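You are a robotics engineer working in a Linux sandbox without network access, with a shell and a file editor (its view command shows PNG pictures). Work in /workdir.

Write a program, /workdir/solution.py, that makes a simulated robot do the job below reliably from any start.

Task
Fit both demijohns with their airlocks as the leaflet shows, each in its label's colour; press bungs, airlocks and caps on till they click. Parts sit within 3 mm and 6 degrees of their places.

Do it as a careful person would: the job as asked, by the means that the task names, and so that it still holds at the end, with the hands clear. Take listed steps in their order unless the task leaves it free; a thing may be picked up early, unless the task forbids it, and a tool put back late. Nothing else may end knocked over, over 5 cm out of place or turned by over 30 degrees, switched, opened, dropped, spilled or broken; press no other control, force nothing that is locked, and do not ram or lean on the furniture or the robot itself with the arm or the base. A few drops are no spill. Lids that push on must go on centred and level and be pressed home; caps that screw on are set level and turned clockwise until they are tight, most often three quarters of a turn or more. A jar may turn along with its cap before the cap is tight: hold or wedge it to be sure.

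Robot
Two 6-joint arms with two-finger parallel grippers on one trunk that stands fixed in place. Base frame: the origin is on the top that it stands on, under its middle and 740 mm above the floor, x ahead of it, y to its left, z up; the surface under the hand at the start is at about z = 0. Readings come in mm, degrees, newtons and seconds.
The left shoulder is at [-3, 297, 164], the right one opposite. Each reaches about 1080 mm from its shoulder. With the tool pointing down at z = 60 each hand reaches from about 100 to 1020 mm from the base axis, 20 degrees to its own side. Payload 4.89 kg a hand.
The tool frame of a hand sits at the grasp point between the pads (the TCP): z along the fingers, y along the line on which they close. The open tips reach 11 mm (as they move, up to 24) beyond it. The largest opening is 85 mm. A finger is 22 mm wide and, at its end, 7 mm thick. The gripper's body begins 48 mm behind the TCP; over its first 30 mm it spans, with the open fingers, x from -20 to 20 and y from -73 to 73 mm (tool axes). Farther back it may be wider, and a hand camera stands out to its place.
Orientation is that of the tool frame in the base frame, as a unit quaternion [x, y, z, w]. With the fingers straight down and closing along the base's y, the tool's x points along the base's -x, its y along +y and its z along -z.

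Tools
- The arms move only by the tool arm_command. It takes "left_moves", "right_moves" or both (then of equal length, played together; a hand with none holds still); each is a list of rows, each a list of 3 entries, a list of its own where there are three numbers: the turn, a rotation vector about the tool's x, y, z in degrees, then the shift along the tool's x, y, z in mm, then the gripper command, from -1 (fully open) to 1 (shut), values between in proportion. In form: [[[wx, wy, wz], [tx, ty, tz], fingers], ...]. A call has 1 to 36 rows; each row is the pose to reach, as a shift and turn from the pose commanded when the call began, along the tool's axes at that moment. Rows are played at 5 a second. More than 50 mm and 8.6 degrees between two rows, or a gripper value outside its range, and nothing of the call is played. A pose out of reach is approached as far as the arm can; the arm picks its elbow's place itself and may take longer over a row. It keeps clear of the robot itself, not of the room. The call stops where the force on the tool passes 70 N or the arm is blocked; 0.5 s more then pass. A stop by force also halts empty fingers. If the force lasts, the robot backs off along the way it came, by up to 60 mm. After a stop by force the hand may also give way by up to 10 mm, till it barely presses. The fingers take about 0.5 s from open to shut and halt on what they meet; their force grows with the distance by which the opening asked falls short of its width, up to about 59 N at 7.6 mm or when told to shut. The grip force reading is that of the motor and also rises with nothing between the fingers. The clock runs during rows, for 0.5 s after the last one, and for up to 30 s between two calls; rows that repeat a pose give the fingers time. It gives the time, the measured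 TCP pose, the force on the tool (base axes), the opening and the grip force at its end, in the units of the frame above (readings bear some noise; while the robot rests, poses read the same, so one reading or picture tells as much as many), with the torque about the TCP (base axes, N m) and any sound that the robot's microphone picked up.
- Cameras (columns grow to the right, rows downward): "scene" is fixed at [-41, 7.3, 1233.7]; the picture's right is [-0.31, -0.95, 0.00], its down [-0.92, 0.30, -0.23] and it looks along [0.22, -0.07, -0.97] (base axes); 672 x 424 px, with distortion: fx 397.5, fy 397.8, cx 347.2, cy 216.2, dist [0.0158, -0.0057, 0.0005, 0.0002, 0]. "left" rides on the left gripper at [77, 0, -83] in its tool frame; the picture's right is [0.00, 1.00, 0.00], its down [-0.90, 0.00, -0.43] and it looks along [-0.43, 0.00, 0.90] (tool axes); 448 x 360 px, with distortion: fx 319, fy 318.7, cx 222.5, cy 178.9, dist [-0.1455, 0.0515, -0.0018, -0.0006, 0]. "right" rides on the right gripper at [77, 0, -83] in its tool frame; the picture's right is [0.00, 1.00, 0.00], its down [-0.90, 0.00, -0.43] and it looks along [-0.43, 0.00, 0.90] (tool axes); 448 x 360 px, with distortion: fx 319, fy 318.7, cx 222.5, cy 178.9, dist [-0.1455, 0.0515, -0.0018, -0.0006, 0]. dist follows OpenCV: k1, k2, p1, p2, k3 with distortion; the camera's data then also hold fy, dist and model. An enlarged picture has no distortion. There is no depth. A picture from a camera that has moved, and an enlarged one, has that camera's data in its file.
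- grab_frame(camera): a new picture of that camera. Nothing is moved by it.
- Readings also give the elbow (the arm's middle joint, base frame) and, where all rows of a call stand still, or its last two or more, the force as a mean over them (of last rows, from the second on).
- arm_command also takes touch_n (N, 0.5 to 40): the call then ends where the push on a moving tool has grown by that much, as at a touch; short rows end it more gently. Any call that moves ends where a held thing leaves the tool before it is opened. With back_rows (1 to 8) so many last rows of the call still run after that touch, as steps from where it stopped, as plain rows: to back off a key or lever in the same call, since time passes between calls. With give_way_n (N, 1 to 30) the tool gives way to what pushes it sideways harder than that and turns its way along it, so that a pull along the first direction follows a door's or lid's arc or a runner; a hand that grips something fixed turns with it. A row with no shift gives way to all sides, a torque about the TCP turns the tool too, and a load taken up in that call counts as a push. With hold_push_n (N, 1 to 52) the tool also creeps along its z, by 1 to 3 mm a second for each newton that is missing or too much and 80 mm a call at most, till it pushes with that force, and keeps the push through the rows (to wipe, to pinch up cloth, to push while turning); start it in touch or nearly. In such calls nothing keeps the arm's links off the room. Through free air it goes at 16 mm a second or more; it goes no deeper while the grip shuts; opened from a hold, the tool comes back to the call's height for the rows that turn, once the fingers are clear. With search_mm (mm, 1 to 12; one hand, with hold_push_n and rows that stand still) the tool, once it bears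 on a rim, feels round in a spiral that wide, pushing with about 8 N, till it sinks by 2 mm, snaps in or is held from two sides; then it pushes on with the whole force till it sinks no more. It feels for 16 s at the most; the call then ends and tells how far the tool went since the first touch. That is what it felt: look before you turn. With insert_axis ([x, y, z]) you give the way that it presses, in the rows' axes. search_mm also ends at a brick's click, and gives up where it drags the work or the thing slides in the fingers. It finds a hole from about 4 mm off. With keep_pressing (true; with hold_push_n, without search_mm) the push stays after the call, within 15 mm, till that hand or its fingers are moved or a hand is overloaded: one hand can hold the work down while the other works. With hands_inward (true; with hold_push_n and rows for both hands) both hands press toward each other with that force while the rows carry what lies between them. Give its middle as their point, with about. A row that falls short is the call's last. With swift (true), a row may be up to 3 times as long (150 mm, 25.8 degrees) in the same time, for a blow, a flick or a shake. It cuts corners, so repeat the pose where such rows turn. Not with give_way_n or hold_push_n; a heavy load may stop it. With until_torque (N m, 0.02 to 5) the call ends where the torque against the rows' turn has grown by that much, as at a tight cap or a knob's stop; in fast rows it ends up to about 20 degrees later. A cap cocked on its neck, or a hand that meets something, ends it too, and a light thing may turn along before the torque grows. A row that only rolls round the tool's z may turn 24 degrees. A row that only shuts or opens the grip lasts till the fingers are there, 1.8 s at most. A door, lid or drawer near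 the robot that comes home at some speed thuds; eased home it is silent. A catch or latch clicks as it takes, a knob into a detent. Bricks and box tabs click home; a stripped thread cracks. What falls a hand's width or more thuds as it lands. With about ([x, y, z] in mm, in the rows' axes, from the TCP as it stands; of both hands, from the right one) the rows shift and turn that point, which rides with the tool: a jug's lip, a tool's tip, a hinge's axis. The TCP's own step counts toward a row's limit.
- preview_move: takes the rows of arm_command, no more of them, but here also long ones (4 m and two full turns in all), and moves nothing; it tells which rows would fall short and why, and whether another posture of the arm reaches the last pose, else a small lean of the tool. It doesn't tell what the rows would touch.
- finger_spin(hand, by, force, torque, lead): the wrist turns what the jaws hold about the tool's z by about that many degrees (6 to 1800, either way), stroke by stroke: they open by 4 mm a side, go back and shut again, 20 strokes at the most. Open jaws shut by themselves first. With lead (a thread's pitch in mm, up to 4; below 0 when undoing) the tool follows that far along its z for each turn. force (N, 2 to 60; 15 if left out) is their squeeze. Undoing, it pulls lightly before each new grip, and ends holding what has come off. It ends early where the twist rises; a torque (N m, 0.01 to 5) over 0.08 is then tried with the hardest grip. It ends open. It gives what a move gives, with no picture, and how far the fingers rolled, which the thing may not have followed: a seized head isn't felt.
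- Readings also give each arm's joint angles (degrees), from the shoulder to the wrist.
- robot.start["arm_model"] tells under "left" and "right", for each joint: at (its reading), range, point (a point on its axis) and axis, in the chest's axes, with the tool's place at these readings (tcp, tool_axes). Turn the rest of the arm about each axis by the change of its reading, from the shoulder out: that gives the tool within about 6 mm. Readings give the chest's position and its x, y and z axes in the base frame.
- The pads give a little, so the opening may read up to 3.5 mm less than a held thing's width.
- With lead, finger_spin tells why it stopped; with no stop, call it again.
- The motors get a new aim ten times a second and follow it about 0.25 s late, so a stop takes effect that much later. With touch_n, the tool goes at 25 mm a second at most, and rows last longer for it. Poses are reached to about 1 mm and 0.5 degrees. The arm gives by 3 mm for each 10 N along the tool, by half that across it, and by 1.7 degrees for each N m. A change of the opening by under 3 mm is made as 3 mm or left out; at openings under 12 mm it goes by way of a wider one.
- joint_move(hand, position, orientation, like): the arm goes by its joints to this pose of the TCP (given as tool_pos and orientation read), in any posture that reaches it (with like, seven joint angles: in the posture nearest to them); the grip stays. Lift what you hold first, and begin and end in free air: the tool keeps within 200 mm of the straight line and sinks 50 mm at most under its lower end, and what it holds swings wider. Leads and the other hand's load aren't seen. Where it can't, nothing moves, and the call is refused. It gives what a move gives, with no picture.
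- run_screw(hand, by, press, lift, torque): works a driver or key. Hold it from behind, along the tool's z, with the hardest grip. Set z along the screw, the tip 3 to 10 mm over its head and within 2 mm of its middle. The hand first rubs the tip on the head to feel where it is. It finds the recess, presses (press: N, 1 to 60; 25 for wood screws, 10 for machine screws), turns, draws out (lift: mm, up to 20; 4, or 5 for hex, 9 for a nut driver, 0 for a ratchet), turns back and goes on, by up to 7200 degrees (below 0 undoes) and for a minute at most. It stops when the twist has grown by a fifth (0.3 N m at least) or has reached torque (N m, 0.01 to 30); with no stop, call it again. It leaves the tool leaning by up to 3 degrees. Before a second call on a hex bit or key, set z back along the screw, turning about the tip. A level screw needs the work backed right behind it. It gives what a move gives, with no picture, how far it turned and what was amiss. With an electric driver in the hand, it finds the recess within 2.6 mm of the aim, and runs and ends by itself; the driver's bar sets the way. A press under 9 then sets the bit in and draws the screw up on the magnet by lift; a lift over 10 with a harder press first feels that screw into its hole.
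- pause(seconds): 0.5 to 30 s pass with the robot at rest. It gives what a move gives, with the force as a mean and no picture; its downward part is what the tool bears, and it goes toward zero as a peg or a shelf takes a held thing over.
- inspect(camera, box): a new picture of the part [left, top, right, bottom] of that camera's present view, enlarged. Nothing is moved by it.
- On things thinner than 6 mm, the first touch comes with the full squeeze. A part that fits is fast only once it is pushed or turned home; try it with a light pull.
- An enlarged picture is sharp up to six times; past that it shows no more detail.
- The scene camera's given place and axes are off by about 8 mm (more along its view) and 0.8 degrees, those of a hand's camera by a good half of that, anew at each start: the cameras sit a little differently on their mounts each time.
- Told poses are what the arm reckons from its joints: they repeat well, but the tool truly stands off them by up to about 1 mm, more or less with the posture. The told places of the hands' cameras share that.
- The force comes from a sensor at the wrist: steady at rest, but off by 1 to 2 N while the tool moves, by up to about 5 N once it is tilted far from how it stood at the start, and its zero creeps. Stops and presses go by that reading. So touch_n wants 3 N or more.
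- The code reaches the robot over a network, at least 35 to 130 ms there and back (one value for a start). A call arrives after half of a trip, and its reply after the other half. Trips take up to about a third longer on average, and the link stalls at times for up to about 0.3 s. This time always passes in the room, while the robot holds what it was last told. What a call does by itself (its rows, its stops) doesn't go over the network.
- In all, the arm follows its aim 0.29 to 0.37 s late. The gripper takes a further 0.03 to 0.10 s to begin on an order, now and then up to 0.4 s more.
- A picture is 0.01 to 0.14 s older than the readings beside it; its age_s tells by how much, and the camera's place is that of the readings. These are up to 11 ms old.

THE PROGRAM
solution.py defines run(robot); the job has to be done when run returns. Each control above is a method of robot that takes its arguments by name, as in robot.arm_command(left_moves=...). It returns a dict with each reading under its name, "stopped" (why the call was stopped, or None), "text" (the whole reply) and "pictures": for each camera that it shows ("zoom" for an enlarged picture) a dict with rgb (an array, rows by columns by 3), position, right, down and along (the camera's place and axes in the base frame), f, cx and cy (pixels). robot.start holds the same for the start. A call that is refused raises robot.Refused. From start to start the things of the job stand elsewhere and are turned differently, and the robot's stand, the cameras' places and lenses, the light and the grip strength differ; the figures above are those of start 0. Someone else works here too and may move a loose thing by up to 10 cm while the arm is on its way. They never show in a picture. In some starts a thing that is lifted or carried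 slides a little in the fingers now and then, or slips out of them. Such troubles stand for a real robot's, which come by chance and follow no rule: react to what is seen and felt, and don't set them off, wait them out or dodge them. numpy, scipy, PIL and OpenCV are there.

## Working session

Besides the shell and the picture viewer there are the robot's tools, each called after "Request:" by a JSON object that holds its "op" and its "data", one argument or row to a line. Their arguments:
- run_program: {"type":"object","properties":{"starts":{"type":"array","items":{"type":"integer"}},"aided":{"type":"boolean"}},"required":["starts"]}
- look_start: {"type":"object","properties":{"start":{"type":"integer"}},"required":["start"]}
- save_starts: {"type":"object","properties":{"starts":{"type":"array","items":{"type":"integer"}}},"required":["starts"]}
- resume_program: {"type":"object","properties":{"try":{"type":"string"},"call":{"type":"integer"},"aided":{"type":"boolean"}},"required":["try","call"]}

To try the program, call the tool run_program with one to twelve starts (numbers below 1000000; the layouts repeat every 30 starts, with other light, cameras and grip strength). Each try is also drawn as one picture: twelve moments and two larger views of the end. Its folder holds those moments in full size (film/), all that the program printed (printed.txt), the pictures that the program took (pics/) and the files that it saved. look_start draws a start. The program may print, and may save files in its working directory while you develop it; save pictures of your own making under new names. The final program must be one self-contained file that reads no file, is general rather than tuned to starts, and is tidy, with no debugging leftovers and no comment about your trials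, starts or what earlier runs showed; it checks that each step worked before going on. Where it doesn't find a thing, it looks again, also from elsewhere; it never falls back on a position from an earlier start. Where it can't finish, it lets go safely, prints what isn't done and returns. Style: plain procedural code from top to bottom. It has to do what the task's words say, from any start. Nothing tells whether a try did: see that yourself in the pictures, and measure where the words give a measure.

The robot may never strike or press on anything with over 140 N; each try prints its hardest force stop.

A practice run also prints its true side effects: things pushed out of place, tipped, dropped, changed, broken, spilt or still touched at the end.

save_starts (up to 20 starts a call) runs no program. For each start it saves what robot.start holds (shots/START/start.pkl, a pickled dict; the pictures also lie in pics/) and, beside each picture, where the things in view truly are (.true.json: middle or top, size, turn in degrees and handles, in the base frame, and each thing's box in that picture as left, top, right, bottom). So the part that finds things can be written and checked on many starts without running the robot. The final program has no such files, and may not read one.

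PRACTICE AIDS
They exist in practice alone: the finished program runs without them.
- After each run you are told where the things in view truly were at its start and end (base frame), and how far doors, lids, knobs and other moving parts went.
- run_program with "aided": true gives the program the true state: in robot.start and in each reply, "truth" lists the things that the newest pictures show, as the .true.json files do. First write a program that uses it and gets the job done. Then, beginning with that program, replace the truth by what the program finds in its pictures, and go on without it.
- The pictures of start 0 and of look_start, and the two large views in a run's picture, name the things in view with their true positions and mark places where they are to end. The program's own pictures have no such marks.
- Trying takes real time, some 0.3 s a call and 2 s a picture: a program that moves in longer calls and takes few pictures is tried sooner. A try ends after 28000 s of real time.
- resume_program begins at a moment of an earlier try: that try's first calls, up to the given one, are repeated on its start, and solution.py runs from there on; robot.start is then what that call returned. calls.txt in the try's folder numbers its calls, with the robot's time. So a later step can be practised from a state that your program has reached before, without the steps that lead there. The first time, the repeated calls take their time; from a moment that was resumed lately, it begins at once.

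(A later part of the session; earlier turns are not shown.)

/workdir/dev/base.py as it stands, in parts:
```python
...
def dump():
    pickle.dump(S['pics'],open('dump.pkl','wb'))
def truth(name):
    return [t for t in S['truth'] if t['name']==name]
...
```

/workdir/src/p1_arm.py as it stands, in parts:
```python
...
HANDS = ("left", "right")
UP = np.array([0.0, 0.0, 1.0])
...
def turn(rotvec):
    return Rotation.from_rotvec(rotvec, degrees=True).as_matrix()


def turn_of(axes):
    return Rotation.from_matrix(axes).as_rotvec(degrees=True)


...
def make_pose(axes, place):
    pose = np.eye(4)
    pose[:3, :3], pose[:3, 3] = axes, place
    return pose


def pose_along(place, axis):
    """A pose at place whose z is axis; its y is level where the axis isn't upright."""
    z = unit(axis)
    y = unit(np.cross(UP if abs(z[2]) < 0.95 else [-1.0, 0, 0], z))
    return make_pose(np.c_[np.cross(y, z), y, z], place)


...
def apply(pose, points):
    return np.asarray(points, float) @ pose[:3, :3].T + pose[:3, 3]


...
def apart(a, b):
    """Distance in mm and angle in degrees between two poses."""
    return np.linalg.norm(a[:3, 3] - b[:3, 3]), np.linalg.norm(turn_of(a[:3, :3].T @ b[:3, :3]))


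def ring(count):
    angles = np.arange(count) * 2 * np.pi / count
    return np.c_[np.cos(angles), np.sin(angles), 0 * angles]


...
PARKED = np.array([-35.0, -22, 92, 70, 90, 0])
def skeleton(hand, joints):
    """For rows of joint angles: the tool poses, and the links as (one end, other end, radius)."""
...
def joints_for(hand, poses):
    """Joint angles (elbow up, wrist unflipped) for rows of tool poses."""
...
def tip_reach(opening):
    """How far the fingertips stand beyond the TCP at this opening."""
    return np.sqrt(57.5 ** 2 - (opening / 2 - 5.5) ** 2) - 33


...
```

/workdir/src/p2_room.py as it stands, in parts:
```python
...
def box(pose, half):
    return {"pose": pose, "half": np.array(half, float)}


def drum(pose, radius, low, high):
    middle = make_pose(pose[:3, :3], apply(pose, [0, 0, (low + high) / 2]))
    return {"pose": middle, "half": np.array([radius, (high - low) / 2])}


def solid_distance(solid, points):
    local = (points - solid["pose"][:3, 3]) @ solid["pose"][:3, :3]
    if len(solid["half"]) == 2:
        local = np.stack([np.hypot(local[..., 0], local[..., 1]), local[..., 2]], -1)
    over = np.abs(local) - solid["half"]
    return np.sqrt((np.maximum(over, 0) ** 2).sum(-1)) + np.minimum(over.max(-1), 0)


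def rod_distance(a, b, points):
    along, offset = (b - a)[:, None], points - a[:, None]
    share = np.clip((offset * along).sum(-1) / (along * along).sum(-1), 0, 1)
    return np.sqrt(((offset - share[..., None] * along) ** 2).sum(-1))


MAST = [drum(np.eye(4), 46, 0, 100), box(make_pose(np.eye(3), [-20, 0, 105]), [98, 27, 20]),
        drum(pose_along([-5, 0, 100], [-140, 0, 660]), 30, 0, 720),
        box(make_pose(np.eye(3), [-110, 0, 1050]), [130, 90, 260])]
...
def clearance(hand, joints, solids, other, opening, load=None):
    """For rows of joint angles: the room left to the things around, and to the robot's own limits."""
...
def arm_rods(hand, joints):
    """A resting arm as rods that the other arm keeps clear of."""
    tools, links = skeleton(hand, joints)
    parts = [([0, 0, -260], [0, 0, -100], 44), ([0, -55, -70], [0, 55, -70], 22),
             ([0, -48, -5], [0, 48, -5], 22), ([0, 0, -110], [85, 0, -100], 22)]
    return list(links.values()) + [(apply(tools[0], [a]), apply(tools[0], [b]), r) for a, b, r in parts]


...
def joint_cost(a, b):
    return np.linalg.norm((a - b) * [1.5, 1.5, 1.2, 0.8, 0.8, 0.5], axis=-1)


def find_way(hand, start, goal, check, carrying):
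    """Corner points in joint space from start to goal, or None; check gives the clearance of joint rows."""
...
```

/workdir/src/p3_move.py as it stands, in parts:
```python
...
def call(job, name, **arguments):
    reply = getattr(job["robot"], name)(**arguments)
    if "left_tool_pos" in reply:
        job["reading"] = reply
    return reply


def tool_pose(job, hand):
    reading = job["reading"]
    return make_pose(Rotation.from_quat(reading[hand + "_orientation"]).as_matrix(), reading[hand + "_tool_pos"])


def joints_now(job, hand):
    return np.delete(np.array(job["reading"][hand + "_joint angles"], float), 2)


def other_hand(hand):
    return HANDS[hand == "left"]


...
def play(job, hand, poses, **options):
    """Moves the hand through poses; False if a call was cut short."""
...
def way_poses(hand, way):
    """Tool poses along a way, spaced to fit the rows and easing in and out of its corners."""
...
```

```bash
cd /workdir/src; cat > p4_camera.py <<'EOF'


# ---------------------------------------------------------------- cameras

def take(job, hand, box_px=None):
    """A picture of a hand's camera, enlarged if a box is given."""
    if box_px is None:
        shot = call(job, "grab_frame", camera=hand)["pictures"][hand]
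    else:
        shot = call(job, "inspect", camera=hand, box=box_px)["pictures"]["zoom"]
    return as_picture(job, hand, shot)


def as_picture(job, hand, shot):
    axes = Rotation.from_matrix(np.c_[shot["right"], shot["down"], shot["along"]]).as_matrix()
    told = make_pose(axes, shot["position"])
    return {"rgb": np.asarray(shot["rgb"]), "hand": hand, "told": told, "pose": told @ job["fix"][hand],
            "tool": tool_pose(job, hand), "opening": job["reading"][hand + "_grip_width"],
            "joints": [joints_now(job, h) for h in HANDS],
            "focal": np.array([shot["f"], shot.get("fy", shot["f"])], float),
            "centre": np.array([shot["cx"], shot["cy"]], float),
            "dist": np.array(shot.get("dist", np.zeros(5)), float)}


def project(picture, points):
    local = (np.asarray(points, float) - picture["pose"][:3, 3]) @ picture["pose"][:3, :3]
    depth = np.maximum(local[..., 2], 1.0)
    x, y = local[..., 0] / depth, local[..., 1] / depth
    k1, k2, p1, p2, _ = picture["dist"]
    r2 = np.minimum(x * x + y * y, 3.0)
    gain = 1 + k1 * r2 + k2 * r2 * r2
    bent = [x * gain + 2 * p1 * x * y + p2 * (r2 + 2 * x * x), y * gain + p1 * (r2 + 2 * y * y) + 2 * p2 * x * y]
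    return np.clip(np.stack(bent, -1) * picture["focal"] + picture["centre"], -9999, 9999)


def on_level(picture, pixels, z):
    """Where the lines of sight through pixels meet the level z."""
    plain = (np.asarray(pixels, float).reshape(-1, 1, 2) - picture["centre"]) / picture["focal"]
    plain = cv2.undistortPoints(plain, np.eye(3), picture["dist"]).reshape(-1, 2)
    rays = np.c_[plain, np.ones(len(plain))] @ picture["pose"][:3, :3].T
    eye = picture["pose"][:3, 3]
    return eye + rays * ((z - eye[2]) / np.minimum(rays[:, 2], -1e-3))[:, None]


def sample(image, pixels):
    """Values of an image at pixels; nan outside of it."""
    rows = np.asarray(pixels, np.float32).reshape(-1, 2)
    image = np.asarray(image, np.float32)
    padded = np.resize(rows, (-(-len(rows) // 1000), 1000, 2))
    values = cv2.remap(image, padded, None, cv2.INTER_LINEAR, borderValue=(np.nan,) * 4)
    return values.reshape((-1,) + image.shape[2:])[:len(rows)].reshape(np.shape(pixels)[:-1] + image.shape[2:])


def fill_hull(image, pixels, value):
    hull = cv2.convexHull(np.round(np.reshape(pixels, (-1, 2)) * 16).astype(np.int32))
    cv2.fillConvexPoly(image, hull, value, shift=4)


def finger_mask(picture):
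    """The pixels that the camera's own fingers cover."""
    mask = np.zeros(picture["rgb"].shape[:2], np.uint8)
    y, tip = picture["opening"] / 2, tip_reach(picture["opening"])
    blocks = [((-12, 12), (y - 1, y + 9), (tip - 40, tip + 1)), ((-10, 10), (y + 5, y + 16), (tip - 45, tip - 4)),
              ((-21, 21), (y - 3, y + 34), (-70, tip - 38)), ((-21, 21), (0, 50), (-75, -47))]
    for side, block in itertools.product((1, -1), blocks):
        corners = np.array(list(itertools.product(*block)), float) * [1, side, 1]
        edges = (corners[:, None] + corners[None]) / 2
        fill_hull(mask, project(picture, apply(picture["tool"], edges.reshape(-1, 3))), 1)
    return mask > 0


def zoom_on(job, hand, place, size):
    """An enlarged picture of about size mm around a place."""
    lens = dict(job["lens"][hand], pose=tool_pose(job, hand) @ job["mount"][hand] @ job["fix"][hand])
    height, width = lens["rgb"].shape[:2]
    reach = lens["focal"][0] * size / 2 / np.linalg.norm(place - lens["pose"][:3, 3])
    half = np.clip(reach, height / 12, height / 2) * np.array([width / height, 1])
    middle = np.clip(project(lens, place), half, [width, height] - half)
    return take(job, hand, [int(v) for v in np.r_[middle - half, middle + half]])


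def level_grid(low, high, step, z):
    x, y = np.meshgrid(np.arange(low[0], high[0], step), np.arange(low[1], high[1], step), indexing="ij")
    return np.stack([x, y, np.full(x.shape, float(z))], -1)


def bench_marks(picture):
    """Marks in the bench's grain: their places at z = 0, and their descriptors."""
    middle = on_level(picture, picture["centre"] - [0, 40], 0)[0]
    low, step = middle[:2] - 400, 1.4
    pixels = project(picture, level_grid(low, low + 800, step, 0))
    grey = sample(cv2.cvtColor(picture["rgb"], cv2.COLOR_RGB2GRAY), pixels)
    usable = cv2.erode((sample(finger_mask(picture), pixels) == 0).astype(np.uint8), np.ones((13, 13)))
    sift = cv2.SIFT_create(contrastThreshold=0.01, edgeThreshold=8, enable_precise_upscale=True)
    marks, descriptors = sift.detectAndCompute(np.nan_to_num(grey, nan=128).astype(np.uint8), usable)
    places = low + np.array([mark.pt[::-1] for mark in marks]).reshape(-1, 2) * step
    return np.c_[places, np.zeros(len(places))], descriptors


def calibrate(pictures):
    """The camera's true place on its mount, from marks that several pictures share; None if they are too few."""
    marks = [bench_marks(picture) for picture in pictures]
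    pairs = []
    for i, j in itertools.combinations(range(len(pictures)), 2):
        if min(len(marks[i][0]), len(marks[j][0])) < 2:
            continue
        near = (np.linalg.norm(marks[i][0][:, None] - marks[j][0][None], axis=2) < 35).astype(np.uint8)
        found = [m[0] for m in cv2.BFMatcher().knnMatch(marks[i][1], marks[j][1], 2, near)
                 if len(m) == 2 and m[0].distance < min(0.7 * m[1].distance, 260)]
        if len(found) >= 8:
            sides = ((i, [m.queryIdx for m in found]), (j, [m.trainIdx for m in found]))
            pairs.append([(pictures[k]["told"], apply(np.linalg.inv(pictures[k]["pose"]), marks[k][0][rows]))
                          for k, rows in sides])
    if len(pairs) < 3:
        return None

    def misfit(x):
        errors = []
        for pair in pairs:
            spots = []
            for told, local in pair:
                pose = told @ make_pose(turn(x[3:]), x[:3])
                rays = local @ pose[:3, :3].T
                spots.append(pose[:2, 3] - rays[:, :2] * pose[2, 3] / rays[:, 2:])
            errors.append((spots[0] - spots[1]).ravel())
        return np.concatenate(errors + [x[:3] / 10, x[3:]])

    x = np.zeros(6)
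    for scale in (5, 1.5, 0.6):
        x = least_squares(misfit, x, loss="cauchy", f_scale=scale).x
    agreeing = (np.linalg.norm(misfit(x).reshape(-1, 2), axis=1) < 1.2).sum()
    return make_pose(turn(x[3:]), x[:3]) if agreeing >= 80 else None
EOF
cd ../dev; cat > lib.py <<'EOF'
import glob,pickle,json,sys,time
for f in sorted(glob.glob('/workdir/src/p[0-9]*.py')): exec(compile(open(f).read(),f,'exec'))
np.set_printoptions(precision=2,suppress=True,linewidth=170)
a=np.radians(25.46)
CAM=make_pose(np.c_[[0,1,0],[-np.cos(a),0,-np.sin(a)],[-np.sin(a),0,np.cos(a)]],[77.9,0,-82.7])
def save(name,ims,cols):
    H=max(i.shape[0] for i in ims);W=max(i.shape[1] for i in ims);M=np.zeros(((len(ims)+cols-1)//cols*H,cols*W,3),np.uint8)
    for k,i in enumerate(ims):
        i=np.nan_to_num(i)
        if i.ndim==2:i=np.dstack([i]*3)
        M[k//cols*H:k//cols*H+i.shape[0],k%cols*W:k%cols*W+i.shape[1]]=np.clip(i,0,255)
    cv2.imwrite('/workdir/pics/'+name+'.png',M[:,:,::-1])
EOF
cat > t9.py <<'EOF'
exec(open('lib.py').read())
rods=arm_rods('left',PARKED)
for cp,tg in (([400,-400,520],[400,-400,0]),([230,-130,540],[190,-150,0]),([500,-110,540],[440,-110,0]),([330,-280,470],[260,-300,0]),([190,-60,480],[280,-50,0])):
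    print(cp,tg)
    for k in range(0,360,30):
        T=pose_along(cp,np.array(tg,float)-cp)@make_pose(turn([0,0,k]),[0,0,0])@np.linalg.inv(CAM)
        q=joints_for('right',T);r,o=clearance('right',q,[],rods,85)
        if min(r[0],o[0])>15:print('  ',k,q[0].round(),T[:3,3].round(),r.round(),o.round())
EOF
python3 t9.py
```

```text
[400, -400, 520] [400, -400, 0]
   0 [-41. -19.  95.  59.  71.  46.] [ 400. -435.  412.] [60.] [67.]
   30 [-48. -31. 104.  64.  66.  70.] [ 383. -430.  412.] [60.] [65.]
   60 [-49. -42. 111.  74.  65. 102.] [ 370. -417.  412.] [37.] [65.]
   90 [-36. -47. 116.  90.  75. 147.] [ 365. -400.  412.] [28.] [48.]
   150 [   1.  -29.  109.   92.  112. -121.] [ 383. -370.  412.] [60.] [65.]
   180 [  4. -19.  99.  78. 115. -85.] [ 400. -365.  412.] [60.] [60.]
   210 [  1. -10.  89.  66. 112. -56.] [ 417. -370.  412.] [60.] [48.]
   240 [ -6.  -4.  82.  57. 104. -33.] [ 430. -383.  412.] [60.] [59.]
   270 [-14.  -2.  80.  53.  96. -13.] [ 435. -400.  412.] [60.] [72.]
   300 [-23.  -4.  82.  52.  87.   6.] [ 430. -417.  412.] [60.] [72.]
   330 [-32. -10.  87.  54.  78.  25.] [ 417. -430.  412.] [60.] [70.]
[230, -130, 540] [190, -150, 0]
   0 [  7. -38. 104.  65.  66.  97.] [ 222. -169.  434.] [60.] [65.]
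   30 [ 17. -44. 109.  80.  74. 140.] [ 205. -164.  435.] [60.] [62.]
   90 [  56.  -30.  104.   85.  109. -127.] [ 187. -134.  435.] [60.] [67.]
   120 [ 60. -19.  95.  72. 113. -90.] [ 192. -117.  434.] [60.] [64.]
   150 [ 57.  -9.  85.  60. 110. -61.] [ 205. -104.  432.] [60.] [52.]
   180 [ 51.  -3.  79.  51. 104. -37.] [222. -99. 431.] [60.] [55.]
   210 [ 43.  -0.  76.  46.  96. -16.] [ 239. -104.  430.] [60.] [72.]
   240 [34. -2. 77. 45. 88.  3.] [ 252. -117.  429.] [60.] [72.]
   270 [25. -8. 83. 47. 80. 23.] [ 257. -134.  430.] [60.] [70.]
   300 [ 16. -16.  90.  51.  73.  43.] [ 252. -151.  431.] [60.] [68.]
   330 [  9. -27.  98.  56.  68.  67.] [ 239. -164.  432.] [60.] [66.]
[500, -110, 540] [440, -110, 0]
   0 [ 5. -3. 83. 76. 64. 95.] [ 488. -145.  433.] [60.] [65.]
   30 [  8. -11.  92.  92.  69. 131.] [ 471. -140.  434.] [60.] [66.]
   90 [  27.   -9.   91.  100.   99. -154.] [ 453. -110.  436.] [60.] [33.]
   120 [  33.    0.   81.   87.  109. -118.] [458. -93. 436.] [60.] [66.]
   150 [ 35.  11.  66.  70. 112. -85.] [471. -80. 434.] [60.] [65.]
   180 [ 33.  22.  50.  52. 108. -56.] [488. -75. 433.] [60.] [52.]
[330, -280, 470] [260, -300, 0]
   0 [-27. -32. 108.  59.  73.  63.] [ 314. -319.  365.] [60.] [68.]
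   30 [-31. -44. 114.  64.  71.  89.] [ 297. -315.  367.] [50.] [67.]
   60 [-22. -52. 118.  76.  75. 129.] [ 284. -302.  368.] [60.] [69.]
   120 [  23.  -36.  115.   87.  109. -130.] [ 284. -267.  367.] [60.] [66.]
   150 [ 28. -24. 107.  76. 114. -93.] [ 297. -254.  364.] [60.] [64.]
   180 [ 25. -14. 100.  65. 111. -63.] [ 314. -250.  362.] [60.] [50.]
   210 [ 19.  -8.  94.  58. 106. -38.] [ 331. -255.  359.] [60.] [56.]
   240 [ 11.  -5.  91.  53.  99. -17.] [ 344. -267.  358.] [60.] [71.]
   270 [ 1. -6. 92. 52. 91.  2.] [ 348. -285.  358.] [60.] [72.]
   300 [ -9. -12.  96.  53.  84.  21.] [ 344. -302.  359.] [60.] [72.]
   330 [-18. -20. 102.  56.  78.  41.] [ 331. -315.  362.] [60.] [69.]
[190, -60, 480] [280, -50, 0]
   0 [ 30. -40. 122. 104.  72. 122.] [210. -93. 373.] [60.] [67.]
   60 [  64.  -32.  123.  120.  112. -153.] [180. -75. 368.] [60.] [37.]
   90 [  72.  -21.  114.  106.  124. -111.] [176. -58. 367.] [60.] [55.]
   120 [ 73. -12. 103.  89. 125. -75.] [180. -40. 369.] [60.] [36.]
   150 [ 69.  -4.  92.  75. 119. -46.] [193. -28. 371.] [60.] [29.]
   180 [ 62.   1.  85.  67. 110. -22.] [210. -23. 374.] [60.] [60.]
   210 [ 54.   1.  82.  65. 100.  -2.] [227. -28. 378.] [60.] [71.]
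   240 [46. -3. 85. 66. 90. 17.] [240. -41. 380.] [60.] [72.]
   270 [ 37. -10.  93.  71.  80.  36.] [244. -58. 380.] [60.] [70.]
   300 [ 30. -20. 103.  79.  72.  58.] [240. -75. 379.] [60.] [67.]
   330 [ 26. -32. 113.  90.  68.  86.] [227. -88. 376.] [60.] [66.]
```

```bash
cd /workdir/src; cat >> p3_move.py <<'EOF'


def checker(job, hand, opening, load=None, other_joints=None, solids=None):
    """The clearance of joint rows of one arm, as a function, for the room as it is known now."""
    other = other_hand(hand)
    rods = arm_rods(other, joints_now(job, other) if other_joints is None else other_joints)
    solids = known_solids(job) if solids is None else solids
    return lambda joints: clearance(hand, joints, solids, rods, opening, load)


def travel(job, hand, goal, load=None):
    """Takes the arm to these joint angles by a clear way; True if it got there."""
    target = skeleton(hand, goal)[0][0]
    for _ in range(3):
        distance, angle = apart(tool_pose(job, hand), target)
        if distance < 5 and angle < 2:
            return True
        opening = max(job["opening"][hand], job["reading"][hand + "_grip_width"])
        start = joints_for(hand, tool_pose(job, hand))[0]
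        way = find_way(hand, start, goal, checker(job, hand, opening, load), load is not None)
        if way is None or not play(job, hand, way_poses(hand, way)):
            return False
    return apart(tool_pose(job, hand), target)[0] < 5
EOF
cat > ../dev/ex6.py <<'EOF'
import pickle
np.set_printoptions(precision=2,suppress=True,linewidth=150)
SURVEY = np.array([[-14, -2, 80, 53, 96, -13], [25, -14, 100, 65, 111, -63], [27, -9, 91, 100, 99, -154],
                   [37, -10, 93, 71, 80, 36], [7, -38, 104, 65, 66, 97]], float)
def known_solids(job): return job['solids']
def sees(eye,points,solids,rods):
    line=(eye+np.linspace(0.08,0.93,40)[:,None,None]*(points-eye)).reshape(-1,3)
    return min([solid_distance(s,line).min() for s in solids+MAST]+[rod_distance(a,b,line[None]).min()-r for a,b,r in rods])
def look_at(job,hand,place,dist,elev,rng):
    eyes=[place+dist*(np.cos(np.radians(e))*d+np.sin(np.radians(e))*UP) for e in elev for d in ring(8 if e<90 else 1)]
    Ts=np.array([pose_along(e,place-e)@make_pose(turn([0,0,k]),[0,0,0])@np.linalg.inv(job['mount'][hand]@job['fix'][hand]) for e in eyes for k in range(0,360,30)])
    q=joints_for(hand,Ts);room,own=checker(job,hand,85)(q)
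    for k in np.argsort(joint_cost(q,joints_now(job,hand))+rng.uniform(0,60,len(q))):
        if room[k]<20 or own[k]<8: continue
        rods=[l for h,j in ((hand,q[k]),(other_hand(hand),joints_now(job,other_hand(hand)))) for l in skeleton(h,j)[1].values()]
        if sees(eyes[k//12],place+25*ring(6),job['solids'][:job['tall']],rods)<0: continue
        if travel(job,hand,q[k]): return True
    return False
def run(robot):
    job={'robot':robot,'reading':robot.start,'opening':{h:85 for h in HANDS},'fix':{h:np.eye(4) for h in HANDS},'solids':[box(np.eye(4),[1000,1000,0]),box(make_pose(np.eye(3),[530,100,0]),[350,600,275])][1:]}
    job['lens']={h:as_picture(job,h,robot.start['pictures'][h]) for h in HANDS}
    job['mount']={h:np.linalg.inv(p['tool'])@p['told'] for h,p in job['lens'].items()}
    out={'survey':[],'zoom':[],'neck':[]};truth={};rng=np.random.default_rng(1)
    def note():
        for t in job['reading'].get('truth',[]): truth[(t['name'],tuple(t['centre']))]=t
    note()
    try:
        for h in HANDS: print(travel(job,h,PARKED) or (travel(job,other_hand(h),PARKED),travel(job,h,PARKED)))
        for h in HANDS:
            ps=[]
            for q in SURVEY:
                if not travel(job,h,q): print('miss',h,q,job['reading']['stopped'])
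                ps.append(take(job,h));note()
            out['survey']+=ps
            job['fix'][h]=calibrate(ps);print(h,job['fix'][h][:3,3],turn_of(job['fix'][h][:3,:3]))
            for p in ps:p['pose']=p['told']@job['fix'][h]
            travel(job,h,PARKED)
        T=list(truth.values());bb=[t for t in T if t['name']=='bung block'][0];c=np.array(bb['centre'])+[10,-260,-10]
        lf=[t for t in T if 'leaflet' in t['name']][0]
        job['solids']=[drum(make_pose(np.eye(3),c+[0,y,0]),r,0,z) for y in(-85,85) for r,z in((62,120),(45,145),(23,198))]+[box(make_pose(turn([0,0,lf['yaw']])@turn([-27,0,0]),np.array(lf['centre'])+turn([0,0,lf['yaw']])@[0,-28,0]),[212,4,150])]
        job['tall']=len(job['solids'])
        for h in HANDS:
            for t in T:
                p=np.array(t['centre'])
                if 'block' in t['name'] or 'leaflet' in t['name'] or (p[1]>0)!=(h=='left'): continue
                if look_at(job,h,p,260,(65,) ,rng) or look_at(job,h,p,340,(55,70,85),rng):
                    z=zoom_on(job,h,p,120);note();z['truth']=t;out['zoom'].append(z)
                else: print('nolook',t)
            for y in (-85,85):
                p=c+[0,y,198]
                if look_at(job,h,p,190,(90,),rng):
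                    z=zoom_on(job,h,p,70);z['neck']=p;out['neck'].append(z)
            travel(job,h,PARKED)
    finally:
        out['truth']=list(truth.values());out['fix']=job['fix'];pickle.dump(out,open('dump.pkl','wb'))
        print(len(truth),'things')
EOF
cat p1_arm.py p2_room.py p3_move.py p4_camera.py ../dev/ex6.py > ../solution.py
```

```text
(no output)
```

Request:
{"op": "run_program", "data": {
  "starts": [1,2,15],
  "aided": true
}}

```text
start 1: the program ran to its end; ended at 109 s after 50 calls; force stops 0; side effects: none; picture: runs/011_start1/film.png
truly, at the start (base frame, mm): bubble cup middle [216.0, 82.0, 18.0], turned 16.0 degrees; bubble cup middle [227.0, -29.0, 18.0], turned 83.0 degrees; red bung middle [426.0, 292.0, 15.0], turned -123.0 degrees; red airlock middle [307.0, -411.0, 18.0], turned 153.0 degrees; red airlock cap middle [207.0, -178.0, 6.0], turned -140.0 degrees; green bung middle [422.0, 190.0, 15.0], turned -153.0 degrees; green airlock middle [398.0, -244.0, 39.0], turned -117.0 degrees; green airlock cap middle [108.0, -197.0, 6.0], turned -59.0 degrees; airlock leaflet middle [621.0, 203.0, 133.0], turned -96.0 degrees; bung block middle [310.0, 190.0, 10.0], turned -90.0 degrees; airlock block middle [310.0, -330.0, 14.0], turned -90.0 degrees
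truly, at the end (base frame, mm): bubble cup middle [216.0, 82.0, 18.0], turned 16.0 degrees; bubble cup middle [227.0, -29.0, 18.0], turned 83.0 degrees; red bung middle [426.0, 292.0, 15.0], turned -123.0 degrees; red airlock middle [307.0, -411.0, 18.0], turned 153.0 degrees; red airlock cap middle [207.0, -178.0, 6.0], turned -140.0 degrees; green bung middle [422.0, 190.0, 15.0], turned -153.0 degrees; green airlock middle [398.0, -244.0, 39.0], turned -117.0 degrees; green airlock cap middle [108.0, -197.0, 6.0], turned -59.0 degrees
True
True
left [0.3  4.42 0.83] [0.28 0.26 0.19]
right [ 1.88  1.55 -7.11] [-0.28  0.11  0.18]
11 things

start 2: the program ran to its end; ended at 105 s after 50 calls; force stops 0; side effects: none; picture: runs/011_start2/film.png
truly, at the start (base frame, mm): bubble cup middle [360.0, 214.0, 18.0], turned 176.0 degrees; bubble cup middle [400.0, 374.0, 18.0], turned 106.0 degrees; red bung middle [326.0, 481.0, 15.0], turned -127.0 degrees; red airlock cap middle [209.0, -410.0, 6.0], turned 117.0 degrees; green bung middle [275.0, 215.0, 16.0], turned 113.0 degrees; green airlock middle [202.0, -83.0, 18.0], turned 143.0 degrees; green airlock cap middle [200.0, -201.0, 6.0], turned 86.0 degrees; airlock leaflet middle [618.0, 304.0, 133.0], turned -103.0 degrees; airlock block middle [310.0, -230.0, 14.0], turned -90.0 degrees; bung block middle [310.0, 290.0, 10.0], turned -90.0 degrees
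truly, at the end (base frame, mm): bubble cup middle [360.0, 214.0, 18.0], turned 176.0 degrees; bubble cup middle [400.0, 374.0, 18.0], turned 106.0 degrees; red bung middle [326.0, 481.0, 15.0], turned -127.0 degrees; red airlock middle [358.0, -341.0, 18.0], turned -35.0 degrees; red airlock cap middle [209.0, -410.0, 6.0], turned 117.0 degrees; green bung middle [275.0, 215.0, 16.0], turned 113.0 degrees; green airlock middle [202.0, -83.0, 18.0], turned 143.0 degrees; green airlock cap middle [200.0, -201.0, 6.0], turned 86.0 degrees
True
True
left [-0.12  6.96 -2.33] [-0.5  -0.08  0.22]
right [ 0.33  2.52 -6.21] [-0.71  0.42 -0.27]
11 things

start 15: the program ran to its end; ended at 110 s after 50 calls; force stops 0; side effects: none; picture: runs/011_start15/film.png
truly, at the start (base frame, mm): bubble cup middle [422.0, 201.0, 18.0], turned -150.0 degrees; bubble cup middle [239.0, 316.0, 18.0], turned 27.0 degrees; red bung middle [390.0, -123.0, 15.0], turned -56.0 degrees; red airlock middle [197.0, -381.0, 18.0], turned 155.0 degrees; green bung middle [333.0, 350.0, 15.0], turned -18.0 degrees; green airlock middle [302.0, -216.0, 23.0], turned -39.0 degrees; green airlock cap middle [161.0, -123.0, 6.0], turned 109.0 degrees; airlock leaflet middle [595.0, 329.0, 133.0], turned -79.0 degrees; airlock block middle [290.0, -291.0, 14.0], turned -91.0 degrees
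truly, at the end (base frame, mm): bubble cup middle [422.0, 201.0, 18.0], turned -150.0 degrees; bubble cup middle [239.0, 316.0, 18.0], turned 27.0 degrees; red bung middle [390.0, -123.0, 15.0], turned -56.0 degrees; red airlock middle [197.0, -381.0, 18.0], turned 155.0 degrees; red airlock cap middle [36.0, -169.0, 6.0], turned 36.0 degrees; green bung middle [333.0, 350.0, 15.0], turned -18.0 degrees; green airlock middle [302.0, -216.0, 23.0], turned -39.0 degrees; green airlock cap middle [161.0, -123.0, 6.0], turned 109.0 degrees; airlock leaflet middle [595.0, 329.0, 133.0], turned -79.0 degrees
True
True
left [ 1.    6.67 -4.33] [-0.29  0.27 -0.42]
right [ 0.83 -3.6  -4.28] [ 0.64 -0.03  0.1 ]
11 things
```

```bash
cd /workdir; ls; ls src dev runs; cat src/p1_arm.py src/p2_room.py
```

```text
dev
kin0.py
mont.py
pics
runs
shots
solution.py
src
start0
dev:
base.py
ex1.py
ex2.py
ex3.py
ex4.py
ex5.py
ex5b.py
ex6.py
geo.py
kin.py
lib.py
t1.py
t2.py
t3.py
t4.py
t5.py
t6.py
t7.py
t8.py
t9.py

runs:
002_start1
004_start3
005_start3
006_start3
007_start3
008_start3
009_start3
010_start3
011_start1
011_start15
011_start2

src:
p1_arm.py
p2_room.py
p3_move.py
p4_camera.py
import itertools

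import cv2
import numpy as np
from scipy import ndimage
from scipy.optimize import least_squares
from scipy.spatial.transform import Rotation

HANDS = ("left", "right")
UP = np.array([0.0, 0.0, 1.0])


# ---------------------------------------------------------------- poses

def unit(v):
    v = np.asarray(v, float)
    return v / np.maximum(np.linalg.norm(v, axis=-1, keepdims=True), 1e-9)


def turn(rotvec):
    return Rotation.from_rotvec(rotvec, degrees=True).as_matrix()


def turn_of(axes):
    return Rotation.from_matrix(axes).as_rotvec(degrees=True)


def angle_between(a, b):
    return np.degrees(np.arccos(np.clip(unit(a) @ unit(b), -1, 1)))


def make_pose(axes, place):
    pose = np.eye(4)
    pose[:3, :3], pose[:3, 3] = axes, place
    return pose


def pose_along(place, axis):
    """A pose at place whose z is axis; its y is level where the axis isn't upright."""
    z = unit(axis)
    y = unit(np.cross(UP if abs(z[2]) < 0.95 else [-1.0, 0, 0], z))
    return make_pose(np.c_[np.cross(y, z), y, z], place)


def shifted(pose, by):
    return make_pose(pose[:3, :3], pose[:3, 3] + by)


def apply(pose, points):
    return np.asarray(points, float) @ pose[:3, :3].T + pose[:3, 3]


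def between(a, b, share):
    swing = turn(turn_of(a[:3, :3].T @ b[:3, :3]) * share)
    return make_pose(a[:3, :3] @ swing, a[:3, 3] + share * (b[:3, 3] - a[:3, 3]))


def apart(a, b):
    """Distance in mm and angle in degrees between two poses."""
    return np.linalg.norm(a[:3, 3] - b[:3, 3]), np.linalg.norm(turn_of(a[:3, :3].T @ b[:3, :3]))


def ring(count):
    angles = np.arange(count) * 2 * np.pi / count
    return np.c_[np.cos(angles), np.sin(angles), 0 * angles]


# ---------------------------------------------------------------- the arms
# The figures are the right arm's; the left one is its mirror image.

ARM_FOOT = np.array([60.0, -420.0, 164.0])
UPPER_ARM, FOREARM, WRIST_SIDE, WRIST_LINK, WRIST_TO_TCP = 425.0, 392.0, 134.0, 100.0, 242.0
TOOL_AT_ZERO = np.array([[-1.0, 0, 0], [0, 0, 1], [0, 1, 0]])
MIRROR = np.diag([1.0, -1, 1, 1])
JOINT_LOW = np.array([-165.0, -90, 15, -62, 14, -171])
JOINT_HIGH = np.array([165.0, 105, 161, 268, 165, 171])
PARKED = np.array([-35.0, -22, 92, 70, 90, 0])


def skeleton(hand, joints):
    """For rows of joint angles: the tool poses, and the links as (one end, other end, radius)."""
    q = np.radians(np.atleast_2d(joints))
    swing = Rotation.from_euler("z", q[:, :1]).as_matrix()
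    out, side = swing[:, :, 0], swing[:, :, 1]
    pitch = q[:, 1] + q[:, 2] - q[:, 3]
    upper, fore, link = (np.sin(a)[:, None] * out + np.cos(a)[:, None] * UP
                         for a in (q[:, 1], q[:, 1] + q[:, 2], pitch + np.pi / 2))
    foot = np.tile(ARM_FOOT, (len(q), 1))
    elbow = foot + UPPER_ARM * upper
    wrist = elbow + FOREARM * fore
    centre = wrist + WRIST_SIDE * side + WRIST_LINK * link
    tools = np.tile(np.eye(4), (len(q), 1, 1))
    bend = Rotation.from_euler("YXY", np.c_[pitch, -q[:, 4], q[:, 5]]).as_matrix()
    tools[:, :3, :3] = swing @ bend @ TOOL_AT_ZERO
    tools[:, :3, 3] = centre + WRIST_TO_TCP * tools[:, :3, 2]
    links = {"foot": (foot - 164 * UP, foot + 20 * UP, 62),
             "shoulder": (foot + 38 * side, foot + 158 * side, 62),
             "upper": (foot + 138 * side, elbow + 138 * side, 52),
             "elbow": (elbow + 20 * side, elbow + 150 * side, 60),
             "fore": (elbow + 7 * side, wrist + 7 * side, 42),
             "wrist": (wrist - 13 * side, wrist + 127 * side, 44),
             "link": (centre - 120 * link, centre, 42)}
    if hand == "left":
        tools = MIRROR @ tools @ MIRROR
        links = {name: (a * [1, -1, 1], b * [1, -1, 1], r) for name, (a, b, r) in links.items()}
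    return tools, links


def joints_for(hand, poses):
    """Joint angles (elbow up, wrist unflipped) for rows of tool poses."""
    poses = np.asarray(poses).reshape(-1, 4, 4)
    if hand == "left":
        poses = MIRROR @ poses @ MIRROR
    centre = poses[:, :3, 3] - WRIST_TO_TCP * poses[:, :3, 2] - ARM_FOOT
    span = np.maximum(np.hypot(centre[:, 0], centre[:, 1]), WRIST_SIDE)
    swing = np.arctan2(centre[:, 1], centre[:, 0]) - np.arcsin(WRIST_SIDE / span)
    bend = Rotation.from_euler("z", -swing[:, None]).as_matrix() @ poses[:, :3, :3] @ TOOL_AT_ZERO.T
    pitch = np.arctan2(-bend[:, 0, 1], -bend[:, 2, 1])
    out = np.sqrt(span ** 2 - WRIST_SIDE ** 2) - WRIST_LINK * np.cos(pitch)
    up = centre[:, 2] + WRIST_LINK * np.sin(pitch)
    fold = (out ** 2 + up ** 2 - UPPER_ARM ** 2 - FOREARM ** 2) / (2 * UPPER_ARM * FOREARM)
    elbow = np.arccos(np.clip(fold, -1, 1))
    lean = np.arctan2(out, up) - np.arctan2(FOREARM * np.sin(elbow), UPPER_ARM + FOREARM * np.cos(elbow))
    q = np.degrees(np.c_[swing, lean, elbow, lean + elbow - pitch, np.arccos(np.clip(bend[:, 1, 1], -1, 1)),
                         np.arctan2(-bend[:, 1, 0], bend[:, 1, 2])])
    q[span < WRIST_SIDE + 25, 2] = 180
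    middle = (JOINT_LOW + JOINT_HIGH) / 2
    return (q - middle + 180) % 360 + middle - 180


def tip_reach(opening):
    """How far the fingertips stand beyond the TCP at this opening."""
    return np.sqrt(57.5 ** 2 - (opening / 2 - 5.5) ** 2) - 33


def hand_balls(opening):
    """The hand as balls (x, y, z, radius with its margin) in the tool frame."""
    tip, y = tip_reach(opening), opening / 2
    finger = [(x, y + 3.5, tip - back, 4.7) for x in (-7.5, 0, 7.5) for back in (3.5, 13, 23, 33)]
    finger += [(0, y + 8, tip - back, 8) for back in (14, 26, 38)]
    finger += [(x, y + 19, tip - 46, 14) for x in (-6, 6)]
    finger += [(x, y / 2 + 10, tip / 2 - 58, 12) for x in (-9, 9)]
    finger += [(0, y / 2 + 39, tip - 66, 19), (0, 56, -80, 21), (0, 17, -68, 24)]
    body = [(0, 0, z, 44) for z in (-112, -140, -170, -205, -242, -268)]
    body += [(85, 0, -100, 25), (55, 0, -114, 14), (-44, 0, -102, 28)]
    return np.array(finger + [(x, -y, z, r) for x, y, z, r in finger] + body, float)


# ---------------------------------------------------------------- keeping clear

def box(pose, half):
    return {"pose": pose, "half": np.array(half, float)}


def drum(pose, radius, low, high):
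    middle = make_pose(pose[:3, :3], apply(pose, [0, 0, (low + high) / 2]))
    return {"pose": middle, "half": np.array([radius, (high - low) / 2])}


def solid_distance(solid, points):
    local = (points - solid["pose"][:3, 3]) @ solid["pose"][:3, :3]
    if len(solid["half"]) == 2:
        local = np.stack([np.hypot(local[..., 0], local[..., 1]), local[..., 2]], -1)
    over = np.abs(local) - solid["half"]
    return np.sqrt((np.maximum(over, 0) ** 2).sum(-1)) + np.minimum(over.max(-1), 0)


def rod_distance(a, b, points):
    along, offset = (b - a)[:, None], points - a[:, None]
    share = np.clip((offset * along).sum(-1) / (along * along).sum(-1), 0, 1)
    return np.sqrt(((offset - share[..., None] * along) ** 2).sum(-1))


MAST = [drum(np.eye(4), 46, 0, 100), box(make_pose(np.eye(3), [-20, 0, 105]), [98, 27, 20]),
        drum(pose_along([-5, 0, 100], [-140, 0, 660]), 30, 0, 720),
        box(make_pose(np.eye(3), [-110, 0, 1050]), [130, 90, 260])]
WALLS = [box(make_pose(np.eye(3), [1280, 0, 0]), [500, 2000, 2000]),
         box(make_pose(np.eye(3), [1130, 1000, 1170]), [500, 1250, 500]),
         box(make_pose(np.eye(3), [0, -1290, 0]), [2000, 500, 2000])]


def clearance(hand, joints, solids, other, opening, load=None):
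    """For rows of joint angles: the room left to the things around, and to the robot's own limits."""
    joints = np.atleast_2d(joints)
    own = 2 * np.minimum(joints - JOINT_LOW, JOINT_HIGH - joints).min(1)
    room = np.full(len(joints), -1.0)
    valid = own > -8
    if not valid.any():
        return room, own
    tools, links = skeleton(hand, joints[valid])
    balls = hand_balls(opening) if load is None else np.vstack([hand_balls(opening), load])
    points = balls[:, :3] @ tools[:, :3, :3].transpose(0, 2, 1) + tools[:, None, :3, 3]
    radii = balls[:, 3]
    near_self = [(rod_distance(*links["fore"][:2], points) - radii).min(1) - links["fore"][2] - 4]
    for name, count in (("link", 3), ("wrist", 3), ("fore", 8), ("elbow", 3), ("upper", 8)):
        if name == "wrist":
            for a, b, radius in (links["foot"], links["shoulder"], links["upper"]):
                near_self.append((rod_distance(a, b, points) - radii).min(1) - radius - 29)
        a, b, radius = links[name]
        points = np.hstack([points, a[:, None] + np.linspace(0, 1, count)[:, None] * (b - a)[:, None]])
        radii = np.r_[radii, np.full(count, radius + 2.0)]
    for a, b, radius in other:
        near_self.append((rod_distance(a, b, points) - radii).min(1) - radius - 30)
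    own[valid] = np.minimum(own[valid], np.min(near_self, 0))
    gaps = np.minimum(points[..., 2] - radii, 60)
    flat, flat_gaps, flat_radii = points.reshape(-1, 3), gaps.reshape(-1), np.tile(radii, len(points))
    for solid in solids + MAST + WALLS:
        top = solid["pose"][2, 3] + np.linalg.norm(solid["half"])
        low = np.flatnonzero(flat[:, 2] - flat_radii < top + 40)
        flat_gaps[low] = np.minimum(flat_gaps[low], solid_distance(solid, flat[low]) - flat_radii[low])
    room[valid] = gaps.min(1)
    return room, own


def arm_rods(hand, joints):
    """A resting arm as rods that the other arm keeps clear of."""
    tools, links = skeleton(hand, joints)
    parts = [([0, 0, -260], [0, 0, -100], 44), ([0, -55, -70], [0, 55, -70], 22),
             ([0, -48, -5], [0, 48, -5], 22), ([0, 0, -110], [85, 0, -100], 22)]
    return list(links.values()) + [(apply(tools[0], [a]), apply(tools[0], [b]), r) for a, b, r in parts]


def joint_line(a, b, step=2.0):
    count = int(np.abs((b - a) * [2, 2, 1.5, 1, 1, 0.6]).max() / step) + 2
    return np.linspace(a, b, count)


def joint_cost(a, b):
    return np.linalg.norm((a - b) * [1.5, 1.5, 1.2, 0.8, 0.8, 0.5], axis=-1)


def find_way(hand, start, goal, check, carrying):
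    """Corner points in joint space from start to goal, or None; check gives the clearance of joint rows."""
    ends = np.array([start, goal])
    end_room, end_own = check(ends)
    end_tools = skeleton(hand, ends)[0]

    def free(rows):
        room, own = check(rows)
        tools = skeleton(hand, rows)[0]
        need_room, need_own = 22.0, 3.0
        for k in (0, 1):
            away = np.linalg.norm(tools[:, :3, 3] - end_tools[k, :3, 3], axis=1) + joint_cost(rows, ends[k])
            need_room = np.minimum(need_room, end_room[k] - 1 + 0.12 * away)
            need_own = np.minimum(need_own, end_own[k] - 1.5 + 0.04 * away)
        x, y, z = tools[:, :3, 3].T
        bounds = (x > -20) & (x < 680) & (np.abs(y) < 640) & (z < 480) if carrying else (x > -60) & (z < 800)
        return (room >= need_room) & (own >= need_own) & bounds

    def joined(a, b):
        line = joint_line(a, b)
        return free(line[3::6] if len(line) > 12 else line).all() and free(line).all()

    if joined(start, goal):
        return [start, goal]
    rng = np.random.default_rng(0)
    from_start, from_goal, tried = [], [], set()
    for spread in (10, 18, 28, 40, 55):
        vias = start + rng.uniform(0, 1, (70, 1)) * (goal - start) + rng.normal(0, spread, (70, 6))
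        raised = [shifted(tool, [rng.normal(spread, spread), rng.normal(0, spread), rng.uniform(30, 300)])
                  for tool in end_tools for _ in range(15)]
        vias = np.vstack([vias, joints_for(hand, raised)])
        vias = vias[free(vias)]
        for via in vias[np.argsort(joint_cost(vias, start) + joint_cost(vias, goal))][:30]:
            first, second = joined(start, via), joined(via, goal)
            if first and second:
                return [start, via, goal]
            from_start += [via] * bool(first)
            from_goal += [via] * bool(second)
        pairs = sorted((joint_cost(start, a) + joint_cost(a, b) + joint_cost(b, goal), i, j)
                       for i, a in enumerate(from_start) for j, b in enumerate(from_goal) if (i, j) not in tried)
        for _, i, j in pairs[:40]:
            tried.add((i, j))
            if joined(from_start[i], from_goal[j]):
                return [start, from_start[i], from_goal[j], goal]
    return None
```

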